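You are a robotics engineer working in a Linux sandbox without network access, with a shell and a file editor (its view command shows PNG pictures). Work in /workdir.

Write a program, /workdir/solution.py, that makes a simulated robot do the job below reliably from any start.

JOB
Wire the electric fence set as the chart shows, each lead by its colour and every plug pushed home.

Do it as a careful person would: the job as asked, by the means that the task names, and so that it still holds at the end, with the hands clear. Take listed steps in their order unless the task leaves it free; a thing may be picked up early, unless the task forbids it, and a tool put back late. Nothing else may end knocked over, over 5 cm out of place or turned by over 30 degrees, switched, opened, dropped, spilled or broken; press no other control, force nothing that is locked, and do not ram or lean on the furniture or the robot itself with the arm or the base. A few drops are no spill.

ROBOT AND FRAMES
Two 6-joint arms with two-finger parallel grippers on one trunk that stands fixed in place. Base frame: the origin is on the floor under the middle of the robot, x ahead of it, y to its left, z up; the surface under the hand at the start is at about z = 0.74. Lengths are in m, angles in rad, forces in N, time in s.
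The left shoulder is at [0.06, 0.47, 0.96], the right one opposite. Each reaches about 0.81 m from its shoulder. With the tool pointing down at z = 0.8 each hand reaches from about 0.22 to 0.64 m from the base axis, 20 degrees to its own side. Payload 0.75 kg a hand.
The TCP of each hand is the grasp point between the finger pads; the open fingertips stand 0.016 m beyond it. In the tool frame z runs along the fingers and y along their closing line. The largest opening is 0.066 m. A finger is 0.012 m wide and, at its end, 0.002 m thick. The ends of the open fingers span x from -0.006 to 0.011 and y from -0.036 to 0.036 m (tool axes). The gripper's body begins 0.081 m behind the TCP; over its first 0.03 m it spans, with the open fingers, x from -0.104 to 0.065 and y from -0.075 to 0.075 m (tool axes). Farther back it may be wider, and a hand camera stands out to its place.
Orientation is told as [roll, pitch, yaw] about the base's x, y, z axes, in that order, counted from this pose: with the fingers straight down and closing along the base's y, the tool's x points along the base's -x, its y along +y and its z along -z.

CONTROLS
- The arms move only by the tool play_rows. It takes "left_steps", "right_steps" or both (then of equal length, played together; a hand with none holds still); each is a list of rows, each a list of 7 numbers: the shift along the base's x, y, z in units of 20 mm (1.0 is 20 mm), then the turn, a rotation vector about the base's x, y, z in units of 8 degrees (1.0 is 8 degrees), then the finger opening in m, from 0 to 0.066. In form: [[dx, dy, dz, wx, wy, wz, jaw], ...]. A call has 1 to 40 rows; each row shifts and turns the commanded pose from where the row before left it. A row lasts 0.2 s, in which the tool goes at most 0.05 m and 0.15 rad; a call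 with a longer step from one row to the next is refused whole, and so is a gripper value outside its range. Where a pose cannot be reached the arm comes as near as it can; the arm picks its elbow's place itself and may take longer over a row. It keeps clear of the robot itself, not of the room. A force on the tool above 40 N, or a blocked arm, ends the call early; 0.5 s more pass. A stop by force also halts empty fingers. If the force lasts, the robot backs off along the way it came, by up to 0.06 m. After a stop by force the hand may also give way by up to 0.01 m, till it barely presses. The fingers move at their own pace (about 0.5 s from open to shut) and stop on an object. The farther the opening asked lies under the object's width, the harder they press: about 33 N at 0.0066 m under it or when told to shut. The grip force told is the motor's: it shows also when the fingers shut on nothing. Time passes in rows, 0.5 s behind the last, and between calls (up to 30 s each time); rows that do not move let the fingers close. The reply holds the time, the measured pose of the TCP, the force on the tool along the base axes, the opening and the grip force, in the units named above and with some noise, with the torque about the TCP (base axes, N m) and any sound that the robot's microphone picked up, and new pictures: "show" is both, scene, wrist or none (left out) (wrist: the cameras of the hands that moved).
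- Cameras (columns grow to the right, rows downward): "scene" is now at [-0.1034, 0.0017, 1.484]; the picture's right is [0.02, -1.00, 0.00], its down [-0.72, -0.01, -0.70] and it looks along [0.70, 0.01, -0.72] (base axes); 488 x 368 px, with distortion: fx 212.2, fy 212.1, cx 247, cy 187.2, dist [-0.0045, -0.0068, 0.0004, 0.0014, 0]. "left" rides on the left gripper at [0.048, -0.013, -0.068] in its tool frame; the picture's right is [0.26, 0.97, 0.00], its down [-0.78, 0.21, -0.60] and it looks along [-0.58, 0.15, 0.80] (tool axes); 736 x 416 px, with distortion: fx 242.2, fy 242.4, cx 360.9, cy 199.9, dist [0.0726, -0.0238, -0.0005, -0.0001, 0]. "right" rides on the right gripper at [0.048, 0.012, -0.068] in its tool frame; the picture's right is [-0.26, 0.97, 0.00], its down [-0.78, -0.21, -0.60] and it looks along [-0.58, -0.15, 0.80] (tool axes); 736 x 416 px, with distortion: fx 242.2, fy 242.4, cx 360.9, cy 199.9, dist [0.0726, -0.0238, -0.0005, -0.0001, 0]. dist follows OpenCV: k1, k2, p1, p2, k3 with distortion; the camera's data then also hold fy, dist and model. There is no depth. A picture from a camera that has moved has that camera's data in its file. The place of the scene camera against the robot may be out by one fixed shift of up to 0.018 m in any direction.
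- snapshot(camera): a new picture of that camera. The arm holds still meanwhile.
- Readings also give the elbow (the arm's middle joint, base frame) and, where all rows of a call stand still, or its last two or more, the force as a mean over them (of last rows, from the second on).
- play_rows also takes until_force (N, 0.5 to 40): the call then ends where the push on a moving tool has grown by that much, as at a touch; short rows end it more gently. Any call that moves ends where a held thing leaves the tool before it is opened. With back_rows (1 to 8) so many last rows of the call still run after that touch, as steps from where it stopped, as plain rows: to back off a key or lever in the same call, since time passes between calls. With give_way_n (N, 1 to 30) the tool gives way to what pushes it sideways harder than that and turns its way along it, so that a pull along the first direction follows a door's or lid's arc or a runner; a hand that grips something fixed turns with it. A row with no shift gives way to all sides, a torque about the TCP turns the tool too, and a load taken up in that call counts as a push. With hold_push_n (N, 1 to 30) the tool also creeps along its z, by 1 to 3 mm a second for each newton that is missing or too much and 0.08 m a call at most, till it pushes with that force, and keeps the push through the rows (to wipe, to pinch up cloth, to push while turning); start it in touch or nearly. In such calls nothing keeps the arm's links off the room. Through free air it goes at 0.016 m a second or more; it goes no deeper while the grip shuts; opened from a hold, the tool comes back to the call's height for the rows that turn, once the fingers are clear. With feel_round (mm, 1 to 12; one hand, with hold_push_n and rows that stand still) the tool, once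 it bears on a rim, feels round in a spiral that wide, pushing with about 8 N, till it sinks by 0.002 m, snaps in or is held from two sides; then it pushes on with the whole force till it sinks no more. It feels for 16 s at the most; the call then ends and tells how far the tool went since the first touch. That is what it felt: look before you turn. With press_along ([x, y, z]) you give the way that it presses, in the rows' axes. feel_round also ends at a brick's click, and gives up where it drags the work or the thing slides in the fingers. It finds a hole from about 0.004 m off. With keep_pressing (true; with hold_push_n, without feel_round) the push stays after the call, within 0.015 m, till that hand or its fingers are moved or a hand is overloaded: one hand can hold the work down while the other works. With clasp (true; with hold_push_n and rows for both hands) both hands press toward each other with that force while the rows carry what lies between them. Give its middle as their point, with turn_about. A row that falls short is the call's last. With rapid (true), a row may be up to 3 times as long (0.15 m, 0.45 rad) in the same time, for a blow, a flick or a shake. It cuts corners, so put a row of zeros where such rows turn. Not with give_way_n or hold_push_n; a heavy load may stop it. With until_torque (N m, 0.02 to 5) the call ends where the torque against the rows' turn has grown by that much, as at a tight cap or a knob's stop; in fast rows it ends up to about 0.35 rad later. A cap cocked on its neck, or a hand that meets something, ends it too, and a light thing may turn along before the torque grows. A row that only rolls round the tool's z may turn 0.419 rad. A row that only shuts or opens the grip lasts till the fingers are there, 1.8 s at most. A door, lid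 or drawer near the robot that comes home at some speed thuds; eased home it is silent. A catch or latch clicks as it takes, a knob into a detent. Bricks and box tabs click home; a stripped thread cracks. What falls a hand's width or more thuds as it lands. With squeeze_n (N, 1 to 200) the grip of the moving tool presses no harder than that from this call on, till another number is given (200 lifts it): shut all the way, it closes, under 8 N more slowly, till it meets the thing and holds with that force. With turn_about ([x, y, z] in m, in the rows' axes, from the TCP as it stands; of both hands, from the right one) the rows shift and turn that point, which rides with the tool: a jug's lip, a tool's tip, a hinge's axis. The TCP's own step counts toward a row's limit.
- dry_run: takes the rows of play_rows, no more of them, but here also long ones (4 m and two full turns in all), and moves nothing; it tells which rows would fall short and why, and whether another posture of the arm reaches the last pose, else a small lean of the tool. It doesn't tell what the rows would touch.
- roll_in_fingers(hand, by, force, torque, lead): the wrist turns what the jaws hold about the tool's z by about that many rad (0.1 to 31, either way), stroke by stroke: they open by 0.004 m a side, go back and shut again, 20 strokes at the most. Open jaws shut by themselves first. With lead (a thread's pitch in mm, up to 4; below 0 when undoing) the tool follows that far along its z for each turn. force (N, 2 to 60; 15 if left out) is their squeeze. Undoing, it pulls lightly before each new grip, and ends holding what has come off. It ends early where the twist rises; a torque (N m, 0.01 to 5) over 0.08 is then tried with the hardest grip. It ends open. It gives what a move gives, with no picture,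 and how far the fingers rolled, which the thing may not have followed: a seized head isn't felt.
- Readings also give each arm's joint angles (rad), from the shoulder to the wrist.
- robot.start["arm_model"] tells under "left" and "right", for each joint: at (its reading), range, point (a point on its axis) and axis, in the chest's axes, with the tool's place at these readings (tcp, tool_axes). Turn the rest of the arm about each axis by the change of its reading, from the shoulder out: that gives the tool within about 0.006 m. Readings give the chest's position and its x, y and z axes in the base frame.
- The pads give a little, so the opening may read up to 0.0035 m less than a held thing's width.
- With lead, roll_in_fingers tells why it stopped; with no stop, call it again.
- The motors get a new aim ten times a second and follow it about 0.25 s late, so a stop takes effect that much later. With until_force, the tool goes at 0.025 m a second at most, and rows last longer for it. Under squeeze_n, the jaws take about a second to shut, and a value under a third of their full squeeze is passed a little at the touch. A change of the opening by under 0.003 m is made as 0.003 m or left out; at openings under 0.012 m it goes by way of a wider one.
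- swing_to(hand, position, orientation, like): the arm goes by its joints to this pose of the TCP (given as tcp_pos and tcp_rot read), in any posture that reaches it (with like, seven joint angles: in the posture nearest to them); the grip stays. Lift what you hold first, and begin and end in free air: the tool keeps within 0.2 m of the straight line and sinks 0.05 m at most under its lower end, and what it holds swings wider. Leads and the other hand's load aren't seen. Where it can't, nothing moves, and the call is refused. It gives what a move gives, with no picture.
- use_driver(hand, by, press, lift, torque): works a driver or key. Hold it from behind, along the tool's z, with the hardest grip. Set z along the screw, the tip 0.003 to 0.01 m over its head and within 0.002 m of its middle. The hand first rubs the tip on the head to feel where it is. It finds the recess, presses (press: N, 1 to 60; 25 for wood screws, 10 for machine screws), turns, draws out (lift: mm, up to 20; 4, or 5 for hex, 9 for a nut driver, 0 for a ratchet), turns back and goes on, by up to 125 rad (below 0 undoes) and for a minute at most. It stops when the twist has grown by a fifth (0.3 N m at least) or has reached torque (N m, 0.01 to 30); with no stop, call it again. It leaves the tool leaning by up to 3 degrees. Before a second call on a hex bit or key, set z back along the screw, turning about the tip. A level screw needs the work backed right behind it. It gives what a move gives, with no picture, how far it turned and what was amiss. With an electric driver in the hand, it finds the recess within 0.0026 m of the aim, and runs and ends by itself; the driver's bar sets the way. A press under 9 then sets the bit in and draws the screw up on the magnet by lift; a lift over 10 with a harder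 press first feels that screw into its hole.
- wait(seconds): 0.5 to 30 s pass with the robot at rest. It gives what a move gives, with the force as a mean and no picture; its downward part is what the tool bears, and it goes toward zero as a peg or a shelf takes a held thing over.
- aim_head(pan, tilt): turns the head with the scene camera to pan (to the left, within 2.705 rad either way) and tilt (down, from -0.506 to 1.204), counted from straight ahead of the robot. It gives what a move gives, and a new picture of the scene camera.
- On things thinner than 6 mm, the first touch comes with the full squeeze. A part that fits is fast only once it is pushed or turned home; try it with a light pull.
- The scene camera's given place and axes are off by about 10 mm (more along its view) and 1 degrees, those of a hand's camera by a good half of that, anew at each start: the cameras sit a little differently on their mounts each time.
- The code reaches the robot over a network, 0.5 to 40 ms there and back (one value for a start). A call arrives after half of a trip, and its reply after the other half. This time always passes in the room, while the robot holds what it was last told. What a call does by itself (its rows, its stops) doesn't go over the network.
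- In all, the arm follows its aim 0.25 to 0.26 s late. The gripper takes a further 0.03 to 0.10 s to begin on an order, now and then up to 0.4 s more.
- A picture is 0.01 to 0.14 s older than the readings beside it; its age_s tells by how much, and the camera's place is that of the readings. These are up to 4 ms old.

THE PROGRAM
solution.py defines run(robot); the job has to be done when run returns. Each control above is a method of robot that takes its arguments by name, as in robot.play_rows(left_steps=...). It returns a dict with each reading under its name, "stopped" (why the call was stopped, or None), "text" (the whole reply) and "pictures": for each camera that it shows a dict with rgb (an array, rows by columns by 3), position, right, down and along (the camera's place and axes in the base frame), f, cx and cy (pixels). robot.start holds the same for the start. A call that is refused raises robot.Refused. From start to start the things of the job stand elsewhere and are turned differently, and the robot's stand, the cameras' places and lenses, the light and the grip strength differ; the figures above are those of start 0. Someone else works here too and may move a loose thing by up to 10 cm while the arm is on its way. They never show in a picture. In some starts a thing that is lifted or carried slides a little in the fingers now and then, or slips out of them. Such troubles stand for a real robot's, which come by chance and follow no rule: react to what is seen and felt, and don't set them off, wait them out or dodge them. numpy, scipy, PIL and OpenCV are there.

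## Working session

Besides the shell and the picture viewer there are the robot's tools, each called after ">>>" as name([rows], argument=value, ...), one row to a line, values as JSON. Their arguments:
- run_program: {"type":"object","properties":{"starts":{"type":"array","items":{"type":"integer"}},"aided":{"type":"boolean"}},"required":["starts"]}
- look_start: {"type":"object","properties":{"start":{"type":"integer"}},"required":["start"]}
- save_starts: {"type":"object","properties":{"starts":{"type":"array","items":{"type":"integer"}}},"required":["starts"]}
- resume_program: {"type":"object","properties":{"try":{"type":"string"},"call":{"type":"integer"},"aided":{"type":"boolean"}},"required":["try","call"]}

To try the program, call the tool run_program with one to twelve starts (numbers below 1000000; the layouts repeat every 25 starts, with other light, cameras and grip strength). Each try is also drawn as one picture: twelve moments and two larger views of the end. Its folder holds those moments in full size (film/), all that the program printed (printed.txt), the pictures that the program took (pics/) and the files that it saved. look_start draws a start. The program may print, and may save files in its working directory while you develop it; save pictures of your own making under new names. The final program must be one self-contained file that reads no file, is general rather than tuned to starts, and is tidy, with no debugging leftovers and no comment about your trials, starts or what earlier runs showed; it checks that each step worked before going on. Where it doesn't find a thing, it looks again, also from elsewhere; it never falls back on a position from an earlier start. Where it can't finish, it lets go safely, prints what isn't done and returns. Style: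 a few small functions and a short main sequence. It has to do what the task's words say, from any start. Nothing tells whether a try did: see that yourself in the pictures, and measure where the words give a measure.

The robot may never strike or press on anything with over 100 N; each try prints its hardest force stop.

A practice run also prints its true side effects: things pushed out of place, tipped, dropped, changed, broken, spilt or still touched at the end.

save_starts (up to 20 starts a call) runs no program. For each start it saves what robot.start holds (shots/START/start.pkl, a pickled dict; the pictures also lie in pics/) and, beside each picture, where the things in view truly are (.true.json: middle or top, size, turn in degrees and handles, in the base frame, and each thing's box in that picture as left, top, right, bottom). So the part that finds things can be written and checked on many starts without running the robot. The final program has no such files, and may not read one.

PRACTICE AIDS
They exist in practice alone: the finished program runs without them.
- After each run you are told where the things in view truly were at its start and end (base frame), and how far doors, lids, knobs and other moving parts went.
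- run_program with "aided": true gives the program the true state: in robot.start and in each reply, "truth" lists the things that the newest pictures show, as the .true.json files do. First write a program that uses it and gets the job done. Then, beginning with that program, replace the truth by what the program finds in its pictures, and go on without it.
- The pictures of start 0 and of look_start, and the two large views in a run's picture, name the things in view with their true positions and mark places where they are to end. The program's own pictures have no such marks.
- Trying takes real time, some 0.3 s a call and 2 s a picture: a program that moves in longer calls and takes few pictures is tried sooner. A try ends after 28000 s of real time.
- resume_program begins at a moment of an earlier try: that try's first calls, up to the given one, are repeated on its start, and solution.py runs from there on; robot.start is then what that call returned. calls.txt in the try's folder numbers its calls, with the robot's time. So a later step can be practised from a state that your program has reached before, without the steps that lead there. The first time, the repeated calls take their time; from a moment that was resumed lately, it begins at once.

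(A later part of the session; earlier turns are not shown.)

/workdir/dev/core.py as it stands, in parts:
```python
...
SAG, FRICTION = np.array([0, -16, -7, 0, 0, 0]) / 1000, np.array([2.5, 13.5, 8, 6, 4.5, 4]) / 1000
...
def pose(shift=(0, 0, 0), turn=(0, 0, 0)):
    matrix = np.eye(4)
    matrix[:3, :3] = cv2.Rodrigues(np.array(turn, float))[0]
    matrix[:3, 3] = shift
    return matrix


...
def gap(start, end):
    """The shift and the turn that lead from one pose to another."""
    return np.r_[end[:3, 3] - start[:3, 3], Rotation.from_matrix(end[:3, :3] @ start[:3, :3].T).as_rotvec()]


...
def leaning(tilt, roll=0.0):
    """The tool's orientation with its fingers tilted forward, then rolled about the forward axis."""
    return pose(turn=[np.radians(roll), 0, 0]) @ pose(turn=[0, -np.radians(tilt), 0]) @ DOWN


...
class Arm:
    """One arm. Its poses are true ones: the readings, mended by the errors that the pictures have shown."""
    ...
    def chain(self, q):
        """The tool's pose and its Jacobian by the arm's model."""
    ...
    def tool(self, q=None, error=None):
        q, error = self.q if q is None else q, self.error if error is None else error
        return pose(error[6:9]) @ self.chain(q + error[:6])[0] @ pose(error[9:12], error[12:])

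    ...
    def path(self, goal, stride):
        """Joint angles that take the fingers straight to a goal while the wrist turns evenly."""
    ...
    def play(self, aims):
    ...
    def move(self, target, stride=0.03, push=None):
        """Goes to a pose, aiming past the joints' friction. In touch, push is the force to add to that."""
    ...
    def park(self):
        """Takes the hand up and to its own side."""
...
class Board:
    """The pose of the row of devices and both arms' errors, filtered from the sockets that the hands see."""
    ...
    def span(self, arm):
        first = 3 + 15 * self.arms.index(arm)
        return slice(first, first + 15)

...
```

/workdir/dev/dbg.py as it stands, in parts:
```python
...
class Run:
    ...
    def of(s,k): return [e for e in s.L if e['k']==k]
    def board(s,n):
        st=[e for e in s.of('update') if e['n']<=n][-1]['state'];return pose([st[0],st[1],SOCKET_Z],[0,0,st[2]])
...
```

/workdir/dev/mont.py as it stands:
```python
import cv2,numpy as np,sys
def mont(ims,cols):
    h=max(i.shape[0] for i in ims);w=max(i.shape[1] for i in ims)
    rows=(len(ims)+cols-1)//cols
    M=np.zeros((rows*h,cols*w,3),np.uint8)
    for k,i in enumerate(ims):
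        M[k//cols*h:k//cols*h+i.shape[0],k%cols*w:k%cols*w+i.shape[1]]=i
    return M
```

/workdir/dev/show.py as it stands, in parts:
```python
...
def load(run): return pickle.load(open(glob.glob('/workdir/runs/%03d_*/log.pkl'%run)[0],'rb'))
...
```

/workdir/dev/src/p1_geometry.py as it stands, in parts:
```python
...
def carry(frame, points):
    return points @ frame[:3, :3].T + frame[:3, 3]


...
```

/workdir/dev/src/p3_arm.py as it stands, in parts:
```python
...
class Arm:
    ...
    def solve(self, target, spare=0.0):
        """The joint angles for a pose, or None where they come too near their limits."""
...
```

View /tmp/m.png

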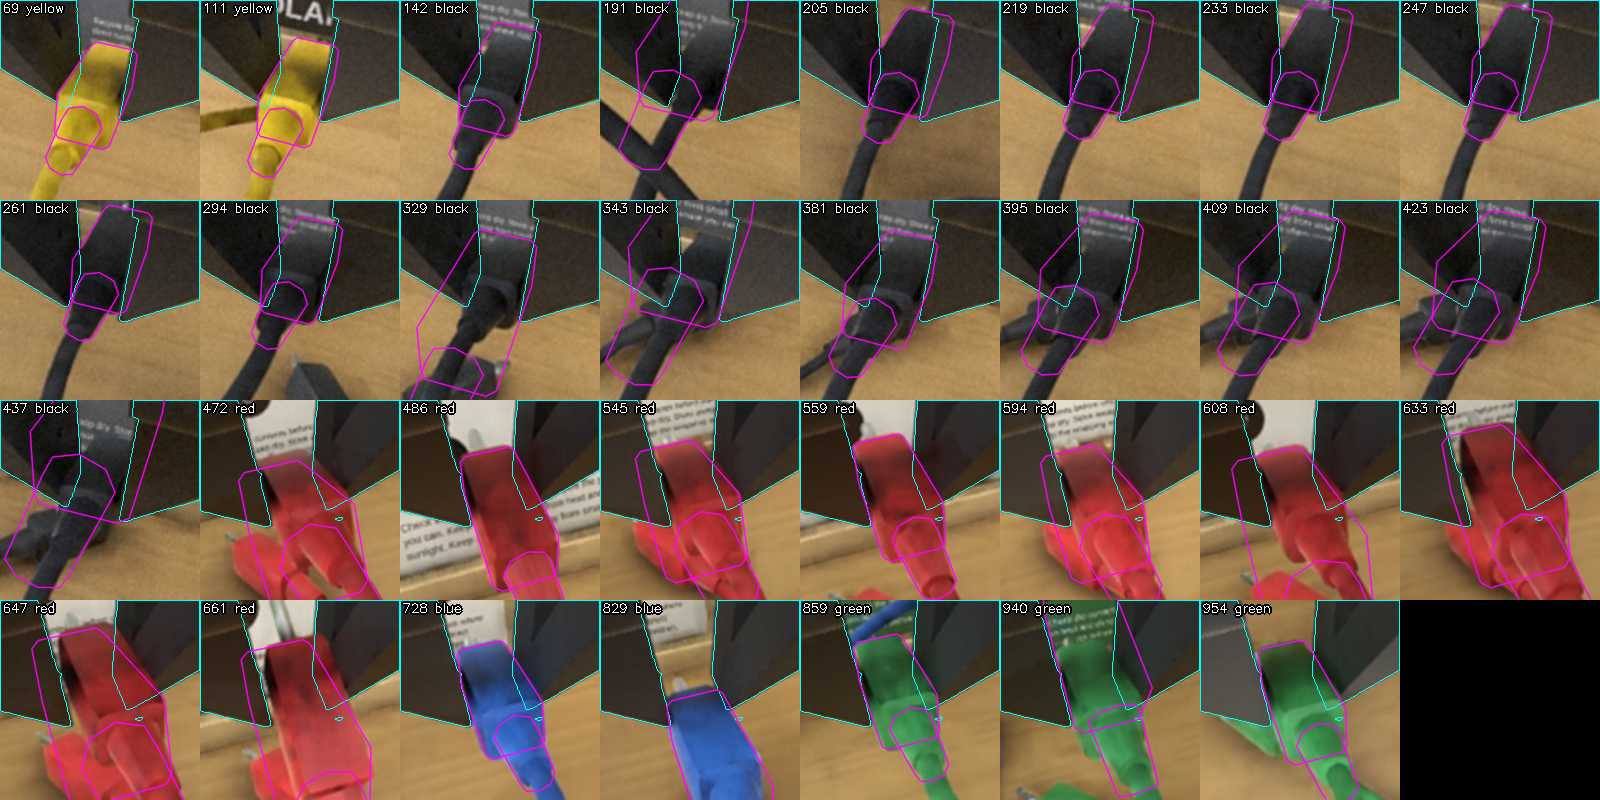

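```bash
cd /workdir; cat > dev/tmove.py <<'E'
from dbg import *
import types
R=Run(sys.argv[1]);A={h:Arm(types.SimpleNamespace(start=R.start),h) for h in('left','right')};B=Board(list(A.values()),[0,0])
lo,hi=int(sys.argv[2]),int(sys.argv[3]);last={}
C={e['n']:e for e in R.of('call')}
for e in R.L:
    if e['k']=='update':
        for a in A.values():a.error=e['state'][B.span(a)]
    if e['k']=='move':
        a=A[e['side']];g=a.solve(e['target'])
        if lo<=e['n']<=hi and e['side'] in last:
            print(e['n'],e['side'][0],'P' if e['push'] is not None else ' ','rows',len(C[e['n']]['kw'][e['side']+'_steps']),'err',gap(e['target'],e['tool'])[:3]*1e3,'dq',((g-last[e['side']])*1e3).round().astype(int),'miss',(g-e['q'])*1e3,'sag',(e['sag']*1e3).round().astype(int),'fr',(e['fr']*1e3).round().astype(int))
        last[e['side']]=e['q']
E
cd dev; python3 tmove.py 13 58 82;python3 tmove.py 13 100 122; python3 tmove.py 13 466 480
```

```text
58 l   rows 13 err [-0.8  0.2 -0.6] dq [ 151  223 -295 -399   32  306] miss [ 0.1  2.7 -5.6 -4.   3.8  2.5] sag [ -1 -14   2  -2 -10   1] fr [3 6 9 5 4 5]
59 l   rows 6 err [-0.3  0.5 -1.5] dq [   0   86   64  -30 -127   86] miss [ 0.1  0.3 -5.3 -0.4  4.2  4.5] sag [ -1 -14  -1  -2  -8   4] fr [3 7 7 5 4 6]
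61 l   rows 4 err [0.9 0.7 0.2] dq [-34  88 -56  -9 -31  18] miss [ 1.5  0.8 -1.3  1.2 -0.3 -3.2] sag [  0 -13  -1  -1  -8   2] fr [2 7 8 5 4 5]
62 l   rows 4 err [-0.2 -0.2 -2.1] dq [  1  29  -4  -5 -21  12] miss [ 0.5 -1.2 -4.3 -1.   8.8 -0.3] sag [  0 -14  -3  -2  -4   2] fr [3 6 9 5 2 5]
63 l P rows 2 err [ 1.1 -1.3  2.7] dq [ 0 12 -7 -4  0  6] miss [ 0.5  4.4 -0.9  4.1  4.6 -6.6] sag [  0 -14  -3  -2  -4   2] fr [3 6 9 5 2 5]
65 l   rows 7 err [ -2.6   1.8 -11.1] dq [   0 -103   -5   30   99  -72] miss [ -1.5 -17.6  -0.5  -6.3   0.7   5.3] sag [  0 -20  -4  -5  -3   4] fr [3 9 9 4 2 4]
66 l   rows 4 err [ 0.4  0.2 -4.1] dq [  0 -58 -34  16  80 -50] miss [  0.  -12.4   9.7   1.6  -5.4  -1.1] sag [  0 -26   1  -4  -6   4] fr [ 3 11  7  4  1  5]
67 l   rows 24 err [-1.6  0.1  3.4] dq [-327 -573 1045 -178 -622  -28] miss [-1.8 10.7 -2.7 -8.9 -4.8  5.3] sag [ -1 -20   0  -9  -8   7] fr [3 9 6 6 2 3]
68 l   rows 7 err [-0.4  0.7  4.6] dq [  -2  116   20 -131  -96  156] miss [ 1.2 14.7 -6.2 -6.8 -0.4  8. ] sag [ -1 -14  -3 -12  -9  11] fr [ 3 12  5  7  2  5]
70 l   rows 6 err [-1.4  0.8  0.8] dq [ -88   72 -115   69   -9 -151] miss [ 0.6  6.3 -7.4 -4.4  4.   5.7] sag [  0 -11  -7 -14  -7  13] fr [ 3 13  6  7  1  4]
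72 l   rows 4 err [-1.   0.9 -0.3] dq [-15  27 -65  35  24 -55] miss [-0.7  1.7 -4.   1.3 -0.9 -5.6] sag [ -1 -10  -9 -14  -7  11] fr [ 3 13  7  7  1  5]
73 l   rows 3 err [ 0.  -1.3  0.6] dq [ -9  10 -20  10   1 -23] miss [-2.4 -0.2  1.3  4.8  0.5 -8. ] sag [ -2 -11  -8 -11  -7   7] fr [ 3 13  7  8  1  7]
74 l   rows 3 err [-0.2 -1.9 -0.7] dq [ -8   5  -8  10   2 -18] miss [-2.5 -4.2  5.8 -4.  -1.5  4.6] sag [ -3 -13  -5 -13  -8   9] fr [ 4 12  6  7  1  6]
75 l P rows 3 err [-0.8 -0.5 -0.6] dq [-16   9 -20  10   2 -23] miss [-2.   0.2 -4.   7.2  4.6 -4.3] sag [ -3 -13  -5 -13  -8   9] fr [ 4 12  6  7  1  6]
76 l P rows 3 err [-1.1  0.1 -1. ] dq [-4  2 -8  9  5 -9] miss [-0.1  1.3 -6.2  0.4  7.1 -2.7] sag [ -3 -13  -5 -13  -8   9] fr [ 4 12  6  7  1  6]
77 l P rows 3 err [-0.7  1.  -1.4] dq [-1  3 -9  2  7 -6] miss [ 1.5  0.7 -6.9  1.9  7.5 -7.6] sag [ -3 -13  -5 -13  -8   9] fr [ 4 12  6  7  1  6]
78 l P rows 3 err [-0.1  2.  -1.9] dq [ -1   3 -11   4   8 -12] miss [ 4.5 -1.1 -3.1 -7.8  3.  -0. ] sag [ -3 -13  -5 -13  -8   9] fr [ 4 12  6  7  1  6]
79 l P rows 4 err [-1.   1.9 -2.1] dq [ 2  2 -9 -5  4 -6] miss [ 3.5  0.9 -9.  -2.6  8.8 -2.2] sag [ -3 -13  -5 -13  -8   9] fr [ 4 12  6  7  1  6]
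80 l P rows 4 err [-1.3  2.5 -1.8] dq [  2   3 -12  -1   9  -6] miss [  4.    2.6 -10.2  -4.8   7.3   2.4] sag [ -3 -13  -5 -13  -8   9] fr [ 4 12  6  7  1  6]
81 l P rows 4 err [ 1.2  2.1 -1.9] dq [  3   4 -12  -4   8   0] miss [ 5.9 -2.2 -3.5  1.4  7.6  0.1] sag [ -3 -13  -5 -13  -8   9] fr [ 4 12  6  7  1  6]
82 l P rows 3 err [ 0.   2.  -1.7] dq [ 4  0 -7  4  8 -4] miss [ 3.  -1.2 -4.5  2.5  3.2 -2.1] sag [ -3 -13  -5 -13  -8   9] fr [ 4 12  6  7  1  6]
100 l   rows 22 err [0.9 0.1 0.9] dq [ -126  -161   400   107  -613 -1102] miss [ 1.8  1.1  1.1 -1.3 -0.1 -1.3] sag [ -1 -17   0   0  -6  -1] fr [ 2 13  6  4  3  2]
101 l   rows 6 err [-0.   1.2  2. ] dq [   2  141   54  -18 -193   17] miss [ 1.8  7.2 -3.6 -3.3 -3.2  5.4] sag [  0 -14  -2  -2  -8   1] fr [ 3 14  6  4  4  3]
103 l   rows 5 err [-0.3  1.4 -1.8] dq [ -3 134 -80   8 -55 -18] miss [ 1.9 -2.5 -1.7 -6.6 -0.8  4.4] sag [  1 -15  -3  -5  -8   4] fr [ 2 14  6  3  4  2]
104 l   rows 4 err [0.8 0.4 0.2] dq [  2  34  -2 -12 -37  10] miss [ 1.9  0.5 -0.3 -1.8  0.8  2.8] sag [  2 -15  -3  -6  -8   5] fr [ 3 14  6  3  4  3]
105 l P rows 2 err [ 1.3 -2.5  3.1] dq [  2  18  -1  -5 -16   6] miss [-1.1  4.2  0.6  6.3  9.3 -8.2] sag [  2 -15  -3  -6  -8   5] fr [ 3 14  6  3  4  3]
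107 l   rows 6 err [-0.5 -0.3 -0.1] dq [  -1 -143   -8   24  165  -27] miss [ -3.1   0.   -1.1  13.    2.  -10.8] sag [  0 -15  -4   0  -7   0] fr [ 3 14  6  6  4  5]
108 l   rows 4 err [-0.3 -0.1 -1.3] dq [  0 -67 -21   7  88  -8] miss [ 0.  -3.8  3.1 -2.9 -4.3  1.1] sag [  0 -17  -2  -2  -9   0] fr [ 3 15  6  5  4  4]
109 l   rows 23 err [ 0.4 -1.7  5. ] dq [-328 -257  406 -548    0 1077] miss [-2.5 15.2 -4.3  5.2  6.6 -4.7] sag [ -1 -11  -4   1  -9  -2] fr [ 4 12  5  4  4  4]
110 l   rows 8 err [ 0.2 -1.3  1.3] dq [  -3  145   25 -218 -117  240] miss [ -0.5   3.1   1.5 -10.    1.7   9. ] sag [-1 -9 -3 -4 -8  2] fr [ 4 13  5  6  3  5]
112 l   rows 7 err [-1.6  1.6 -1.3] dq [ -77   73 -116   96    5 -171] miss [ 1.6  0.3 -5.1 -2.5  0.6  2.4] sag [-1 -9 -6 -5 -8  3] fr [ 4 13  6  6  3  5]
114 l   rows 5 err [-1.4 -0.5 -1.2] dq [ -6  19 -61  58  26 -70] miss [-1.5 -1.5 -1.3 -8.1  0.5  7.5] sag [ -1 -10  -7  -9  -8   7] fr [ 4 13  6  4  3  3]
115 l   rows 3 err [-1.4 -0.2 -0.5] dq [ -9   8 -19   6   4 -14] miss [-1.   0.9 -2.5 -7.5 -0.1  6.5] sag [ -2  -9  -8 -13  -8  10] fr [ 4 13  7  3  3  2]
116 l   rows 3 err [0.1 1.3 0.2] dq [ -5   7 -13   1   2  -7] miss [  1.6   1.6  -3.    8.1   1.  -11.5] sag [-1 -9 -9 -9 -7  5] fr [ 4 13  7  4  4  4]
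117 l P rows 3 err [-1.  -0.2 -1.3] dq [-10  17 -31  31   7 -46] miss [-0.9 -2.  -1.1 -4.1  0.3  8.3] sag [-1 -9 -9 -9 -7  5] fr [ 4 13  7  4  4  4]
118 l P rows 3 err [0.  0.8 0. ] dq [-2  0 -4 -1  1  4] miss [  1.8  -0.3   2.7 -10.5  -6.    9.4] sag [-1 -9 -9 -9 -7  5] fr [ 4 13  7  4  4  4]
119 l P rows 3 err [ 2.7  1.9 -0.5] dq [-1  4 -4 -5 -4  1] miss [  7.1  -3.5   0.7  12.    9.6 -19.8] sag [-1 -9 -9 -9 -7  5] fr [ 4 13  7  4  4  4]
120 l P rows 3 err [ 0.2  2.4 -1. ] dq [  0   6 -17  26  14 -40] miss [  6.4   1.   -7.7   6.5  11.9 -13.9] sag [-1 -9 -9 -9 -7  5] fr [ 4 13  7  4  4  4]
121 l P rows 3 err [-0.8  1.2 -0.7] dq [  6   1  -8   7  12 -15] miss [ 0.2 -0.6 -0.4  0.1 -5.9 -5.8] sag [-1 -9 -9 -9 -7  5] fr [ 4 13  7  4  4  4]
466 r P rows 2 err [0.6 0.6 3. ] dq [ -1  21   1  63  18 -63] miss [  0.9   7.4  -1.4  14.2  -0.7 -13.8] sag [  0 -13  -3   6   1 -13] fr [ 1 10  7  9  6  7]
468 r   rows 28 err [-1.3 -1.3 -3. ] dq [    1  -180     6 -1501   -81  1509] miss [  0.8  -5.1  -2.7 -10.4  -1.7  14.7] sag [  1 -16  -4   1   0  -7] fr [ 2 11  6 11  6  8]
469 r   rows 14 err [-0.9 -0.6 -1.3] dq [   0  -96  -15 -659   80  663] miss [ 1.9 -2.   1.1 -7.  -9.2  6.2] sag [  2 -17  -4  -3  -5  -4] fr [ 2 12  6 12  5  8]
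470 r   rows 35 err [-1.2  0.9 -0.1] dq [  -25   -49    82 -1568   266  2253] miss [-1.1  1.9 -1.6 -8.7  4.2  7.3] sag [  1 -16  -5  -7  -3   0] fr [ 2 12  6 12  5  8]
471 r   rows 9 err [0.1 2.8 0.6] dq [  -1  139   15 -340  -48  368] miss [  0.9   1.5   1.1   7.4  13.5 -11. ] sag [  1 -15  -4  -3   3  -6] fr [ 2 13  6 11  3  6]
473 r   rows 15 err [-1.6 -0.  -1.5] dq [ -84  146  -71 -619  128  520] miss [ 0.5  0.1 -3.   1.5  6.8  2.4] sag [  2 -15  -6  -3   7  -5] fr [ 2 13  7 10  4  6]
475 r   rows 4 err [-5.4  0.5 -3.4] dq [ -4   5 -42  54  -9 -62] miss [ -7.7  -0.2  -9.1 -11.9   3.8   3.4] sag [ -2 -15 -10  -9   9  -3] fr [ 3 12  8  8  4  6]
476 r   rows 4 err [-10.2   4.5  -5.4] dq [-16   7 -25  -7  -4 -11] miss [-19.4  -0.2 -16.2  -5.6   6.3   0.8] sag [ -8 -15 -16 -11  12  -2] fr [ 5 12 11  9  2  5]
477 r   rows 4 err [-12.    5.4  -7.2] dq [-24   4 -26  -2   2  -8] miss [-23.5  -3.  -17.  -12.1   6.8   1.9] sag [-14 -17 -22 -17  15  -2] fr [ 5 12 13 11  4  5]
478 r P rows 8 err [-16.5   8.5 -13.1] dq [-37   8 -43  -1  -5 -23] miss [-30.7 -12.5 -19.3  -8.4  15.    0.1] sag [-14 -17 -22 -17  15  -2] fr [ 5 12 13 11  4  5]
479 r P rows 16 err [-1.   3.6 -2.4] dq [ -6 -34  29 -27  37  45] miss [-4.8 -7.6  1.1 24.3  2.  -2. ] sag [-14 -17 -22 -17  15  -2] fr [ 5 12 13 11  4  5]
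480 r P rows 5 err [-2.   3.  -2.1] dq [-6 -6 -2 25  1 -5] miss [-9.3 -6.3  0.2  4.2 -5.3 -8.6] sag [-14 -17 -22 -17  15  -2] fr [ 5 12 13 11  4  5]
```

```bash
cd /workdir; cat > solution.py <<'E'
import sys;sys.path.insert(0,'/workdir/dev')
from core import *
import pickle
def run(robot):
    arms=[Arm(robot,h) for h in('left','right')];D=[]
    for a in arms:a.park()
    rng=np.random.default_rng(1)
    for a,p in zip(arms,([.38,.12,.88],[.38,-.3,.88])):
        base=pose(p)@leaning(30);a.move(base);sag=SAG.copy()
        for var in 'ABCD':
            for i in range(24):
                tgt=pose(rng.uniform(-1,1,3)*.01)@base if i%2==0 else pose(rng.uniform(-1,1,3)*.003)@a.tool()
                g=a.solve(tgt);q0=a.q;h=np.sign(g-q0);e=sag+h*FRICTION
                if var=='A': aims=[*(a.path(g,.008)[1:]+e),g+e,g+sag]
                if var in'BC':
                    aims=[q0+(g-q0)*t+e for t in(.5,.8,.95,1,1)]+([g+sag] if var=='B' else [])
                if var=='D': aims=[g+sag+h*FRICTION*k for k in(1.8,-1.6,1.4,-1.2,1.0,-.8,.6,0)]
                a.play(aims);q1=a.q
                if i%4==0:a.play([aims[-1]]*3)
                D.append((a.side,var,q0,g,q1,a.q,a.chain(g)[1]))
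        a.park()
    pickle.dump(D,open('D.pkl','wb'))
E
```

```text
(no output)
```

>>> run_program(starts=[0,3])

```text
start 0: the program ran to its end; ended at 405 s after 248 calls; force stops 0; side effects: none; picture: runs/014_start0/film.png
truly, at the start (base frame, m): yellow lead middle [0.248, -0.026, 0.745]; yellow plug middle [0.332, 0.027, 0.746], turned -87.0 degrees; yellow plug middle [0.344, -0.064, 0.746], turned -85.0 degrees; black lead middle [0.233, 0.152, 0.743]; black plug middle [0.304, 0.226, 0.746], turned -71.0 degrees; black plug middle [0.334, 0.137, 0.746], turned -71.0 degrees; red lead middle [0.339, -0.25, 0.744]; red plug middle [0.37, -0.141, 0.747], turned -40.0 degrees; red plug middle [0.447, -0.241, 0.746], turned -57.0 degrees; blue lead middle [0.341, -0.155, 0.743]; blue plug middle [0.434, -0.108, 0.746], turned -90.0 degrees; blue plug middle [0.434, -0.202, 0.746], turned -90.0 degrees; green lead middle [0.253, -0.107, 0.742]; green plug middle [0.426, 0.057, 0.746], turned -97.0 degrees; green plug middle [0.375, -0.311, 0.746], turned -98.0 degrees
truly, at the end (base frame, m): yellow lead middle [0.248, -0.026, 0.745]; yellow plug middle [0.332, 0.027, 0.746], turned -87.0 degrees; yellow plug middle [0.344, -0.064, 0.746], turned -85.0 degrees; black lead middle [0.233, 0.152, 0.743]; black plug middle [0.304, 0.226, 0.746], turned -71.0 degrees; black plug middle [0.334, 0.137, 0.746], turned -71.0 degrees; red lead middle [0.339, -0.25, 0.744]; red plug middle [0.37, -0.141, 0.747], turned -40.0 degrees; red plug middle [0.447, -0.241, 0.746], turned -57.0 degrees; blue lead middle [0.341, -0.155, 0.743]; blue plug middle [0.434, -0.108, 0.746], turned -90.0 degrees; blue plug middle [0.434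, -0.202, 0.746], turned -90.0 degrees; green lead middle [0.253, -0.107, 0.742]; green plug middle [0.426, 0.057, 0.746], turned -97.0 degrees; green plug middle [0.375, -0.311, 0.746], turned -98.0 degrees; scrap tray middle [0.475, 0.8, 0.755], turned -90.0 degrees

start 3: the program ran to its end; ended at 405 s after 249 calls; force stops 0; side effects: none; picture: runs/014_start3/film.png
truly, at the start (base frame, m): yellow lead middle [0.376, 0.196, 0.743]; yellow plug middle [0.435, 0.278, 0.746], turned -63.0 degrees; yellow plug middle [0.478, 0.195, 0.746], turned -63.0 degrees; black lead middle [0.31, 0.422, 0.743]; black plug middle [0.41, 0.404, 0.746], turned -128.0 degrees; black plug middle [0.353, 0.329, 0.746], turned -128.0 degrees; red lead middle [0.328, -0.094, 0.743]; red plug middle [0.407, -0.027, 0.747], turned -77.0 degrees; red plug middle [0.429, -0.117, 0.746], turned -76.0 degrees; blue lead middle [0.397, -0.036, 0.743]; blue plug middle [0.485, 0.018, 0.746], turned -86.0 degrees; blue plug middle [0.492, -0.075, 0.746], turned -85.0 degrees; green lead middle [0.327, -0.074, 0.743]; green plug middle [0.468, 0.115, 0.746], turned -88.0 degrees; green plug middle [0.481, -0.255, 0.746], turned -89.0 degrees
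truly, at the end (base frame, m): yellow lead middle [0.376, 0.196, 0.743]; yellow plug middle [0.435, 0.278, 0.746], turned -63.0 degrees; yellow plug middle [0.478, 0.195, 0.746], turned -63.0 degrees; black lead middle [0.31, 0.422, 0.743]; black plug middle [0.41, 0.404, 0.746], turned -128.0 degrees; black plug middle [0.353, 0.329, 0.746], turned -128.0 degrees; red lead middle [0.328, -0.094, 0.743]; red plug middle [0.407, -0.027, 0.747], turned -77.0 degrees; red plug middle [0.429, -0.117, 0.746], turned -76.0 degrees; blue lead middle [0.397, -0.036, 0.743]; blue plug middle [0.485, 0.018, 0.746], turned -86.0 degrees; blue plug middle [0.492, -0.075, 0.746], turned -85.0 degrees; green lead middle [0.327, -0.074, 0.743]; green plug middle [0.468, 0.115, 0.746], turned -88.0 degrees; green plug middle [0.481, -0.255, 0.746], turned -89.0 degrees; tall standard middle [0.525, -0.771, 0.826], turned -90.0 degrees
```

```bash
cd /workdir; cat > /tmp/a.py <<'E'
import pickle,numpy as np,glob,sys
np.set_printoptions(precision=1,suppress=True,linewidth=200)
for f in sorted(glob.glob('runs/%s_*/D.pkl'%sys.argv[1])):
  D=pickle.load(open(f,'rb'))
  for side in('left','right'):
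    for var in sorted({d[1] for d in D}):
        E=[d for d in D if d[0]==side and d[1]==var]
        if not E:continue
        h=np.array([np.sign(d[3]-d[2]) for d in E]);m=np.array([d[3]-d[4] for d in E])*1e3;res=m*0;co=[]
        for j in range(6):
            A=np.c_[np.ones(len(E)),h[:,j]];c=np.linalg.lstsq(A,m[:,j],rcond=None)[0];res[:,j]=m[:,j]-A@c;co.append(c)
        X=np.array([d[6][:3]@r for d,r in zip(E,res)]);co=np.array(co)
        print(f[9:15],side[0],var,'dsag',co[:,0],'dfr',co[:,1],'sd',res.std(0),'xyz',X.std(0),'creep',np.abs([d[5]-d[4] for d in E[::4]]).mean(0)*1e3)
E
python3 /tmp/a.py 014
```

```text
start0 l A dsag [ 0.2 -2.1 -1.  -3.   0.1 -2.3] dfr [ 0.4  0.   0.9 -1.4 -1.2 -1.8] sd [1.7 1.8 2.3 3.1 2.7 3.6] xyz [0.5 0.8 0.8] creep [0.  0.3 0.3 0.7 0.5 1.2]
start0 l B dsag [ 0.4 -3.3  2.  -3.7 -2.   0.2] dfr [ 0.3 -0.7 -0.7 -2.1 -0.9 -1.7] sd [1.2 1.5 3.  2.3 2.3 3. ] xyz [0.8 0.6 0.9] creep [0.  0.2 0.  0.8 0.7 0.3]
start0 l C dsag [ 0.1 -4.1  2.6 -2.2 -1.1 -1.9] dfr [ 0.6 -1.1  0.1 -2.9 -0.6 -0.6] sd [1.  1.6 2.3 4.  3.2 4. ] xyz [0.4 0.5 0.7] creep [0.  1.2 1.2 0.  0.3 0. ]
start0 l D dsag [-1.  -4.2  2.  -0.7 -1.3 -3. ] dfr [0.2 1.9 1.1 0.1 0.1 0.9] sd [1.2 2.4 2.1 3.1 1.9 4.1] xyz [0.6 0.8 1.2] creep [0.  0.  0.  0.2 0.  0. ]
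start0 r A dsag [ 2.2  6.8 -0.5 -4.9 -1.1  4.2] dfr [-0.2 -3.4  0.1 -2.1 -1.2  0.4] sd [1.5 1.8 1.9 4.3 1.8 5.3] xyz [0.5 0.7 0.6] creep [0.  0.  0.3 2.5 1.  2.8]
start0 r B dsag [ 1.6  6.1  0.  -5.9 -1.   4.1] dfr [-0.8 -4.2 -0.8 -1.7 -1.1 -0.9] sd [1.4 1.8 1.9 5.  2.  6.5] xyz [0.7 0.6 0.7] creep [0.3 0.  0.  3.2 1.  3.2]
start0 r C dsag [ 1.2  4.8  1.2 -3.5 -2.1  2.1] dfr [-0.3 -3.9 -0.4 -5.6 -1.6 -3.1] sd [1.9 2.2 2.2 6.3 3.3 7.5] xyz [0.5 0.6 0.5] creep [0.  0.  0.3 0.  0.3 0. ]
start0 r D dsag [ 1.3  3.   0.8  2.2 -2.3 -5. ] dfr [ 0.5 -0.1  1.4 -0.9 -0.6 -0.9] sd [1.5 1.4 2.  4.8 1.9 6.5] xyz [0.5 0.7 0.4] creep [0.  0.3 0.3 0.7 0.  0.8]
start3 l A dsag [ 0.3 -1.8 -1.9 -0.2  2.6 -1.7] dfr [ 0.1 -0.6 -0.7 -1.9 -0.9 -1.2] sd [1.5 1.6 3.1 3.1 2.4 4.2] xyz [0.7 0.6 0.9] creep [0.  0.3 0.3 0.  0.  0. ]
start3 l B dsag [ 1.3 -2.9  0.7 -0.9  0.3 -0.4] dfr [ 0.5 -1.6 -3.  -1.8 -1.2 -1.1] sd [1.2 1.5 2.1 2.6 2.4 3.9] xyz [0.5 0.7 0.7] creep [0.2 0.  0.3 1.  0.7 0.5]
start3 l C dsag [ 1.6 -3.8  2.6 -2.   0.1  0.4] dfr [ 0.2 -1.3 -2.2 -3.2 -1.7 -0.7] sd [1.3 1.8 2.8 3.2 2.9 4.2] xyz [0.5 0.6 0.8] creep [0.  0.3 0.2 0.  0.  0. ]
start3 l D dsag [ 0.5 -5.5  3.7 -0.5  0.7 -1.8] dfr [ 0.6  1.8  1.1 -0.1 -0.1 -0.2] sd [1.3 3.  2.7 1.8 2.4 2.5] xyz [0.5 0.7 1.3] creep [0.  0.  0.3 0.  0.  0. ]
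start3 r A dsag [ 2.5  4.7 -0.  -4.8  0.4  5.4] dfr [ 0.6 -2.7 -0.4  0.2 -1.1  2.1] sd [2.5 1.8 2.6 5.8 2.8 6.5] xyz [0.8 0.8 0.6] creep [0.  0.  0.  1.3 0.  1.3]
start3 r B dsag [ 2.1  5.3 -1.1 -1.8 -0.2  0.1] dfr [ 0.5 -3.7 -1.3 -0.3 -1.   0.1] sd [1.6 1.7 1.9 4.4 3.  5.5] xyz [0.7 0.7 0.7] creep [0.  0.3 0.2 0.  0.7 0.3]
start3 r C dsag [ 2.3  7.6 -3.3  1.2  1.4 -1.8] dfr [ 0.8 -3.9 -1.4 -1.9 -1.3 -1.1] sd [2.  2.  3.2 5.3 3.4 6.3] xyz [0.7 0.7 0.6] creep [0.  0.7 1.  0.  0.  0. ]
start3 r D dsag [ 3.   5.7 -2.8  3.7  2.6 -4.4] dfr [0.5 0.3 0.5 2.1 0.3 2.4] sd [1.9 2.1 2.2 6.5 2.1 7.2] xyz [1.  0.8 1. ] creep [0.  0.3 0.8 0.8 0.7 1. ]
```

```bash
cd /workdir/dev; cat > theld.py <<'E'
from dbg import *
def true_plug(v,colour,near,shift):
    T=[t for t in v.truth if t['name']==colour+' plug']
    if not T: return None
    t=min(T,key=lambda t:np.linalg.norm(t['centre']-near[:3,3]))
    F=pose(np.array(t['centre'])+shift,[0,0,np.radians(t['yaw']+90)])@pose([.014-t['size'][2]/2,0,0]);return F,t
if __name__=='__main__':
  R=Run(sys.argv[1]);tb=np.array(eval(sys.argv[2]))
  for e in R.of('held'):
    v=R.V[e['view']];B=R.board(v.n);est=e['tool']@np.linalg.inv(e['grip'])
    r=true_plug(v,e['colour'],e['tool'],0)
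    if r is None: continue
    t=r[1];c=carry(B,np.array(t['centre'])-[*tb,.792])
    P=e['tool']@np.linalg.inv(e['prior']);P[:3,3]=c+P[:3,0]*(.014-t['size'][2]/2)
    print(v.n,v.side[0],e['colour'],'B',B[:2,3]*1e3,'%.1f'%(B[1,0]*1e3),'prior',e['prior'][:3,3]*1e3,'true grip',(np.linalg.inv(P)@e['tool'])[:3,3]*1e3,'fit',e['grip'][:3,3]*1e3,t['yaw'],t['tilt'],t['foot_top_z'])
E
python3 theld.py 13 "(.494,-.090)"
```

```text
69 l yellow B [496.5 -83.8] 12.1 prior [-2.1  0.  12. ] true grip [-2.9 -1.  11.1] fit [-5.4 -2.1 14.3] -90.0 90 [0.791, 0.804]
111 l yellow B [496.5 -83.8] 12.2 prior [ 0.3  0.  12. ] true grip [-3.1 -0.2 12.7] fit [-5.3 -2.  14.5] -8.0 87 [0.785, 0.8]
142 l black B [496.5 -83.8] 12.2 prior [-2.6  0.  12. ] true grip [-4.3  0.   9.6] fit [-5.  -2.1 11.7] -90.0 90 [0.785, 0.799]
191 l black B [496.5 -83.8] 12.2 prior [-1.5  0.  12. ] true grip [-13.1  -0.5   9.2] fit [ 10.5   0.6 -12.1] -90.0 87 [0.79, 0.806]
205 l black B [496.5 -83.8] 12.2 prior [ 10.5   0.6 -12.1] true grip [-8.8 -0.2  8.9] fit [-4.1  0.8  3.8] -90.0 88 [0.758, 0.772]
219 l black B [496.5 -83.8] 12.1 prior [-4.1  0.8  3.8] true grip [-10.5   0.2   6.1] fit [-5.9  0.5  4.1] -91.0 99 [0.782, 0.8]
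233 l black B [496.5 -83.8] 12.2 prior [-5.9  0.5  4.1] true grip [-10.5  -0.4   6.6] fit [-7.   0.1  5.1] -91.0 97 [0.779, 0.797]
247 l black B [496.5 -83.8] 12.1 prior [-7.   0.1  5.1] true grip [-9.3 -0.7  7.4] fit [-7.5 -0.   5.8] -90.0 95 [0.781, 0.798]
261 l black B [496.5 -83.8] 12.1 prior [-7.5 -0.   5.8] true grip [-9.9 -0.8  7. ] fit [-7.5 -0.   5.8] -90.0 96 [0.783, 0.8]
294 l black B [496.5 -83.8] 12.2 prior [-4.3  0.  12. ] true grip [-5.1 -0.8  7.3] fit [-6.8 -2.   8.6] -92.0 86 [0.788, 0.804]
329 l black B [496.5 -83.8] 12.1 prior [-2.8  0.  12. ] true grip [-5.8 -0.8  9.9] fit [18.6  0.5 -2.4] -90.0 86 [0.79, 0.806]
343 l black B [496.5 -83.8] 12.1 prior [18.6  0.5 -2.4] true grip [-3.1 -0.7 12.2] fit [ 16.6   2.4 -17.6] -89.0 75 [0.773, 0.796]
381 l black B [496.5 -83.9] 12.2 prior [-1.5  0.  12. ] true grip [-3.5 -0.6  9.5] fit [ 4.2 -1.3  6.2] -91.0 90 [0.791, 0.804]
395 l black B [496.5 -83.9] 12.2 prior [ 4.2 -1.3  6.2] true grip [-3.9 -0.6  9. ] fit [10.7  0.2 -0.9] -91.0 91 [0.781, 0.795]
409 l black B [496.5 -83.9] 12.2 prior [10.7  0.2 -0.9] true grip [-3.9 -0.5  9.7] fit [12.9  0.7 -2.4] -90.0 91 [0.777, 0.79]
423 l black B [496.5 -83.9] 12.2 prior [12.9  0.7 -2.4] true grip [-3.1 -0.3  9.7] fit [15.1  1.1 -3.2] -91.0 92 [0.772, 0.786]
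437 l black B [496.5 -83.9] 12.2 prior [15.1  1.1 -3.2] true grip [-4.3 -0.2  8.8] fit [ 20.2   4.5 -22.8] -90.0 94 [0.775, 0.791]
472 r red B [496.8 -84.2] 12.7 prior [-1.7  0.  12. ] true grip [ 0.7  0.2 13. ] fit [17.2 -5.1  8.6] -89.0 88 [0.786, 0.801]
486 r red B [496.7 -84.2] 12.4 prior [17.2 -5.1  8.6] true grip [ 1.4  0.7 10.7] fit [ 4.2  1.3 15.2] -90.0 121 [0.779, 0.812]
545 r red B [496.9 -84.1] 12.9 prior [-2.9  0.  12. ] true grip [-3.   1.1 12.8] fit [ 9.8 -4.5  6.3] -89.0 90 [0.784, 0.798]
559 r red B [497.  -84.1] 12.9 prior [ 9.8 -4.5  6.3] true grip [-4.   0.7  9.7] fit [-3.1  0.8 14.1] -89.0 110 [0.782, 0.808]
594 r red B [497.  -84.1] 12.9 prior [-1.9  0.  12. ] true grip [-0.8  0.8 13.3] fit [ 7.7 -3.6  8.2] -90.0 89 [0.785, 0.798]
608 r red B [497.  -84.1] 12.9 prior [ 7.7 -3.6  8.2] true grip [-2.4  1.1 11.5] fit [23.1 -6.1  2.4] -89.0 98 [0.783, 0.801]
633 r red B [497.  -84.1] 13.0 prior [-0.6  0.  12. ] true grip [6.8 0.8 3.9] fit [16.  -3.1  1.1] -88.0 99 [0.79, 0.811]
647 r red B [497.1 -84. ] 13.1 prior [16.  -3.1  1.1] true grip [6.9 1.2 4.4] fit [21.6 -5.3 -0.3] -88.0 102 [0.78, 0.802]
661 r red B [497.1 -84. ] 13.1 prior [21.6 -5.3 -0.3] true grip [11.   1.4  5.8] fit [18.7 -4.   1.4] -88.0 134 [0.773, 0.812]
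728 r blue B [497.1 -84. ] 13.2 prior [-2.1  0.  12. ] true grip [-2.4  0.7 12.1] fit [-7.3  1.9 17.4] -90.0 90 [0.789, 0.802]
829 r blue B [497.2 -83.9] 13.4 prior [ 4.2  0.  12. ] true grip [ 4.1  0.8 21.1] fit [10.8  0.3 20.8] 91.0 88 [0.773, 0.787]
859 r green B [497.2 -83.9] 13.4 prior [-2.9  0.  12. ] true grip [-5.1 -0.1 13.1] fit [-9.   1.6 16.8] -89.0 90 [0.783, 0.796]
940 r green B [497.2 -83.9] 13.4 prior [-2.3  0.  12. ] true grip [-2.6  0.6 12.5] fit [ 2.2 -0.5 -4. ] -90.0 90 [0.788, 0.801]
954 r green B [497.2 -83.9] 13.4 prior [ 2.2 -0.5 -4. ] true grip [ 6.8  0.4 15.3] fit [-4.5  1.9 17.4] -90.0 56 [0.753, 0.787]
```

```bash
cd /workdir/dev; python3 - <<'E'
from dbg import *
R=Run(13)
for e in R.of('update')[:40]: print(e['views'],e['side'][0],[n.split()[0][:3]+n.split()[1][:2] for n in e['names']],e['state'][:3]*1e3,(e['state'][3:18] if e['side']=='left' else e['state'][18:])*1e3)
E
python3 dbg.py 13 69 71 111 113 142 144 728 730 859
```

```text
[5, 7, 9, 11] r ['tesGR', 'tesFE', 'arrOU', 'arrIN', 'tesGR', 'tesFE', 'arrOU', 'arrOU', 'arrIN', 'eneFE', 'arrIN', 'eneFE', 'eneGR', 'enePO'] [504.4 -94.5  -5.8] [ 15.9   1.2   1.3 -57.4 -55.2 -69.   -0.5   0.1   1.2  -0.4  -0.1  -0.1   9.3  -0.5  -2.2]
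[13, 16, 18] r ['eneFE', 'eneGR', 'tesGR', 'arrOU', 'tesGR', 'tesFE', 'arrOU'] [504.5 -93.3  -5.9] [ 16.    3.6   1.2 -58.6 -54.7 -68.3  -0.5   0.1   1.   -0.    1.7  -0.3   9.4  -5.4  -2.1]
[22, 24, 26, 28] l ['batCH', 'panOU', 'enePO', 'panOU', 'batLO', 'batCH', 'arrIN', 'enePO', 'batLO', 'panOU'] [495.9 -83.4  13.4] [ -4.5  -2.2  -3.  -31.4  51.6  -1.6   1.3  -1.5  -3.1  -1.6  -0.9   2.8   5.4   1.5   0. ]
[30, 33, 35] l ['enePO', 'eneFE', 'batCH', 'panOU', 'panOU'] [496.5 -83.6  12.1] [ -4.1  -2.2  -3.8 -30.6  48.8  -3.3   1.2  -1.7  -3.   -2.3   0.1   3.4   2.3   3.6   0.1]
[37] l ['batLO', 'batCH', 'panOU'] [496.5 -83.7  12.1] [ -3.7  -2.   -3.4 -30.3  48.2  -3.    1.2  -1.6  -3.   -2.4  -0.    3.5   1.7   3.3   0.1]
[39] l ['enePO', 'panOU'] [496.4 -83.7  12.2] [ -3.8  -2.1  -3.2 -30.2  48.4  -3.1   1.2  -1.7  -3.   -2.4   0.    3.4   1.9   3.3   0.1]
[41] l ['panOU'] [496.4 -83.7  12.2] [ -3.8  -2.   -2.9 -29.9  48.4  -3.1   1.2  -1.7  -3.1  -2.4   0.    3.4   1.8   3.5   0.1]
[43] l ['eneGR', 'enePO'] [496.4 -83.6  12.2] [ -4.2  -2.6  -3.2 -29.8  48.4  -3.1   1.2  -1.7  -3.1  -2.4   0.1   3.3   1.9   3.8   0.1]
[45] l ['batCH', 'panOU'] [496.5 -83.7  12.2] [ -4.1  -2.8  -3.3 -30.5  48.2  -3.2   1.2  -1.6  -3.3  -2.4   0.    3.4   1.6   3.8   0.1]
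[47] l ['eneFE'] [496.5 -83.8  12.2] [ -3.7  -2.4  -3.3 -30.4  48.1  -3.4   1.2  -1.6  -3.3  -2.4   0.    3.4   1.6   3.9   0.1]
[49] l [] [496.5 -83.8  12.2] [ -3.7  -2.4  -3.3 -30.4  48.1  -3.4   1.2  -1.6  -3.3  -2.4   0.    3.4   1.6   3.9   0.1]
[51] l ['batCH', 'panOU'] [496.5 -83.8  12.2] [ -3.7  -2.3  -2.8 -29.9  48.3  -3.1   1.2  -1.6  -3.3  -2.4  -0.    3.4   1.5   3.9   0.1]
[53] l [] [496.5 -83.8  12.2] [ -3.7  -2.3  -2.8 -29.9  48.3  -3.1   1.2  -1.6  -3.3  -2.4  -0.    3.4   1.5   3.9   0.1]
[55] l ['panOU'] [496.5 -83.8  12.2] [ -4.2  -3.4  -2.6 -30.6  48.5  -4.3   1.2  -1.6  -3.4  -2.5  -0.    3.3   1.3   4.2   0.1]
[57] l ['batLO'] [496.5 -83.8  12.2] [ -4.1  -3.3  -2.5 -30.6  48.5  -4.3   1.2  -1.6  -3.4  -2.5  -0.    3.3   1.3   4.2   0.1]
[69] l ['enePO'] [496.5 -83.8  12.1] [ -3.5  -2.9  -1.8 -31.2  48.2  -4.5   1.2  -1.6  -3.4  -2.6  -0.    3.3   1.2   4.    0.1]
[71] l [] [496.5 -83.8  12.1] [ -3.5  -2.9  -1.8 -31.2  48.2  -4.5   1.2  -1.6  -3.4  -2.6  -0.    3.3   1.2   4.    0.1]
[87] l ['eneFE', 'eneGR', 'batLO', 'panOU'] [496.5 -83.8  12.1] [ -3.8  -3.8  -2.  -30.6  47.2  -4.    1.2  -1.6  -3.4  -2.5  -0.    3.3   1.1   3.9   0.1]
[89] l ['batLO'] [496.5 -83.8  12.1] [ -4.   -4.   -1.4 -30.4  47.3  -3.9   1.2  -1.6  -3.4  -2.6  -0.1   3.3   1.1   3.8   0.1]
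[97] l ['eneFE', 'batLO'] [496.5 -83.8  12.1] [ -4.1  -4.4  -1.4 -30.3  47.2  -4.    1.2  -1.6  -3.4  -2.6  -0.1   3.3   1.1   3.9   0.1]
[99] l ['arrIN', 'batLO'] [496.5 -83.8  12.2] [ -4.2  -4.6  -1.  -30.3  47.4  -3.9   1.2  -1.6  -3.4  -2.6  -0.1   3.3   1.1   3.9   0.1]
[111] l [] [496.5 -83.8  12.2] [ -4.2  -4.6  -1.  -30.3  47.4  -3.9   1.2  -1.6  -3.4  -2.6  -0.1   3.3   1.1   3.9   0.1]
[113] l [] [496.5 -83.8  12.2] [ -4.2  -4.6  -1.  -30.3  47.4  -3.9   1.2  -1.6  -3.4  -2.6  -0.1   3.3   1.1   3.9   0.1]
[126] l ['eneFE', 'eneGR', 'enePO'] [496.5 -83.8  12.2] [ -4.1  -4.9  -1.  -30.3  47.4  -4.2   1.2  -1.6  -3.4  -2.6  -0.1   3.3   1.1   3.9   0.1]
[128] l ['batLO'] [496.5 -83.8  12.2] [ -4.   -4.6  -1.1 -30.1  47.2  -4.3   1.2  -1.6  -3.4  -2.6  -0.    3.3   1.1   3.9   0.1]
[130] l ['batLO'] [496.5 -83.8  12.2] [ -4.1  -4.5  -0.8 -29.8  47.3  -4.2   1.2  -1.6  -3.4  -2.6  -0.1   3.3   1.1   3.9   0.1]
[142] l ['eneGR'] [496.5 -83.8  12.2] [ -4.5  -4.1  -0.8 -29.8  47.5  -4.5   1.2  -1.6  -3.4  -2.6  -0.1   3.3   1.1   3.9   0.1]
[144] l ['enePO'] [496.5 -83.8  12.2] [ -4.   -4.6  -1.2 -29.3  47.5  -4.7   1.2  -1.6  -3.4  -2.6  -0.1   3.4   1.    3.8   0.1]
[164] l ['eneGR', 'enePO'] [496.5 -83.8  12.2] [ -4.3  -4.4  -1.5 -29.6  47.1  -4.1   1.2  -1.6  -3.4  -2.6  -0.1   3.4   0.9   3.7   0.1]
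[166] l [] [496.5 -83.8  12.2] [ -4.3  -4.4  -1.5 -29.6  47.1  -4.1   1.2  -1.6  -3.4  -2.6  -0.1   3.4   0.9   3.7   0.1]
[177] l ['eneFE', 'eneGR', 'batLO'] [496.5 -83.8  12.2] [ -4.4  -4.8  -1.4 -29.9  47.3  -4.4   1.2  -1.6  -3.4  -2.6  -0.1   3.4   0.9   3.7   0.1]
[191] l ['eneGR'] [496.5 -83.8  12.2] [ -4.7  -4.3  -0.7 -29.5  46.8  -5.    1.2  -1.6  -3.4  -2.6  -0.1   3.4   0.9   3.6   0.1]
[193] l ['enePO'] [496.5 -83.8  12.2] [ -4.6  -4.5  -0.7 -29.5  46.7  -5.1   1.2  -1.6  -3.4  -2.6  -0.1   3.4   0.8   3.6   0.1]
[205] l [] [496.5 -83.8  12.2] [ -4.6  -4.5  -0.7 -29.5  46.7  -5.1   1.2  -1.6  -3.4  -2.6  -0.1   3.4   0.8   3.6   0.1]
[207] l ['enePO'] [496.5 -83.8  12.2] [ -4.6  -4.6  -0.8 -29.5  46.7  -5.    1.2  -1.6  -3.4  -2.6  -0.1   3.4   0.8   3.6   0.1]
[219] l ['eneGR'] [496.5 -83.8  12.1] [ -4.5  -4.5  -0.8 -29.5  46.6  -5.2   1.2  -1.6  -3.4  -2.6  -0.1   3.4   0.8   3.6   0.1]
[221] l ['enePO'] [496.5 -83.8  12.2] [ -4.2  -4.5  -0.8 -29.4  46.6  -5.2   1.2  -1.6  -3.4  -2.6  -0.1   3.4   0.8   3.6   0.1]
[233] l ['eneGR'] [496.5 -83.8  12.2] [ -4.5  -4.4  -0.7 -29.3  46.8  -4.9   1.2  -1.6  -3.4  -2.6  -0.1   3.4   0.8   3.6   0.1]
[235] l ['enePO'] [496.5 -83.8  12.2] [ -4.4  -4.6  -0.8 -29.2  46.8  -4.9   1.2  -1.6  -3.4  -2.6  -0.1   3.4   0.8   3.6   0.1]
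[247] l ['eneGR'] [496.5 -83.8  12.1] [ -4.3  -4.4  -0.7 -29.2  46.8  -5.2   1.2  -1.6  -3.4  -2.6  -0.1   3.4   0.8   3.6   0.1]
```

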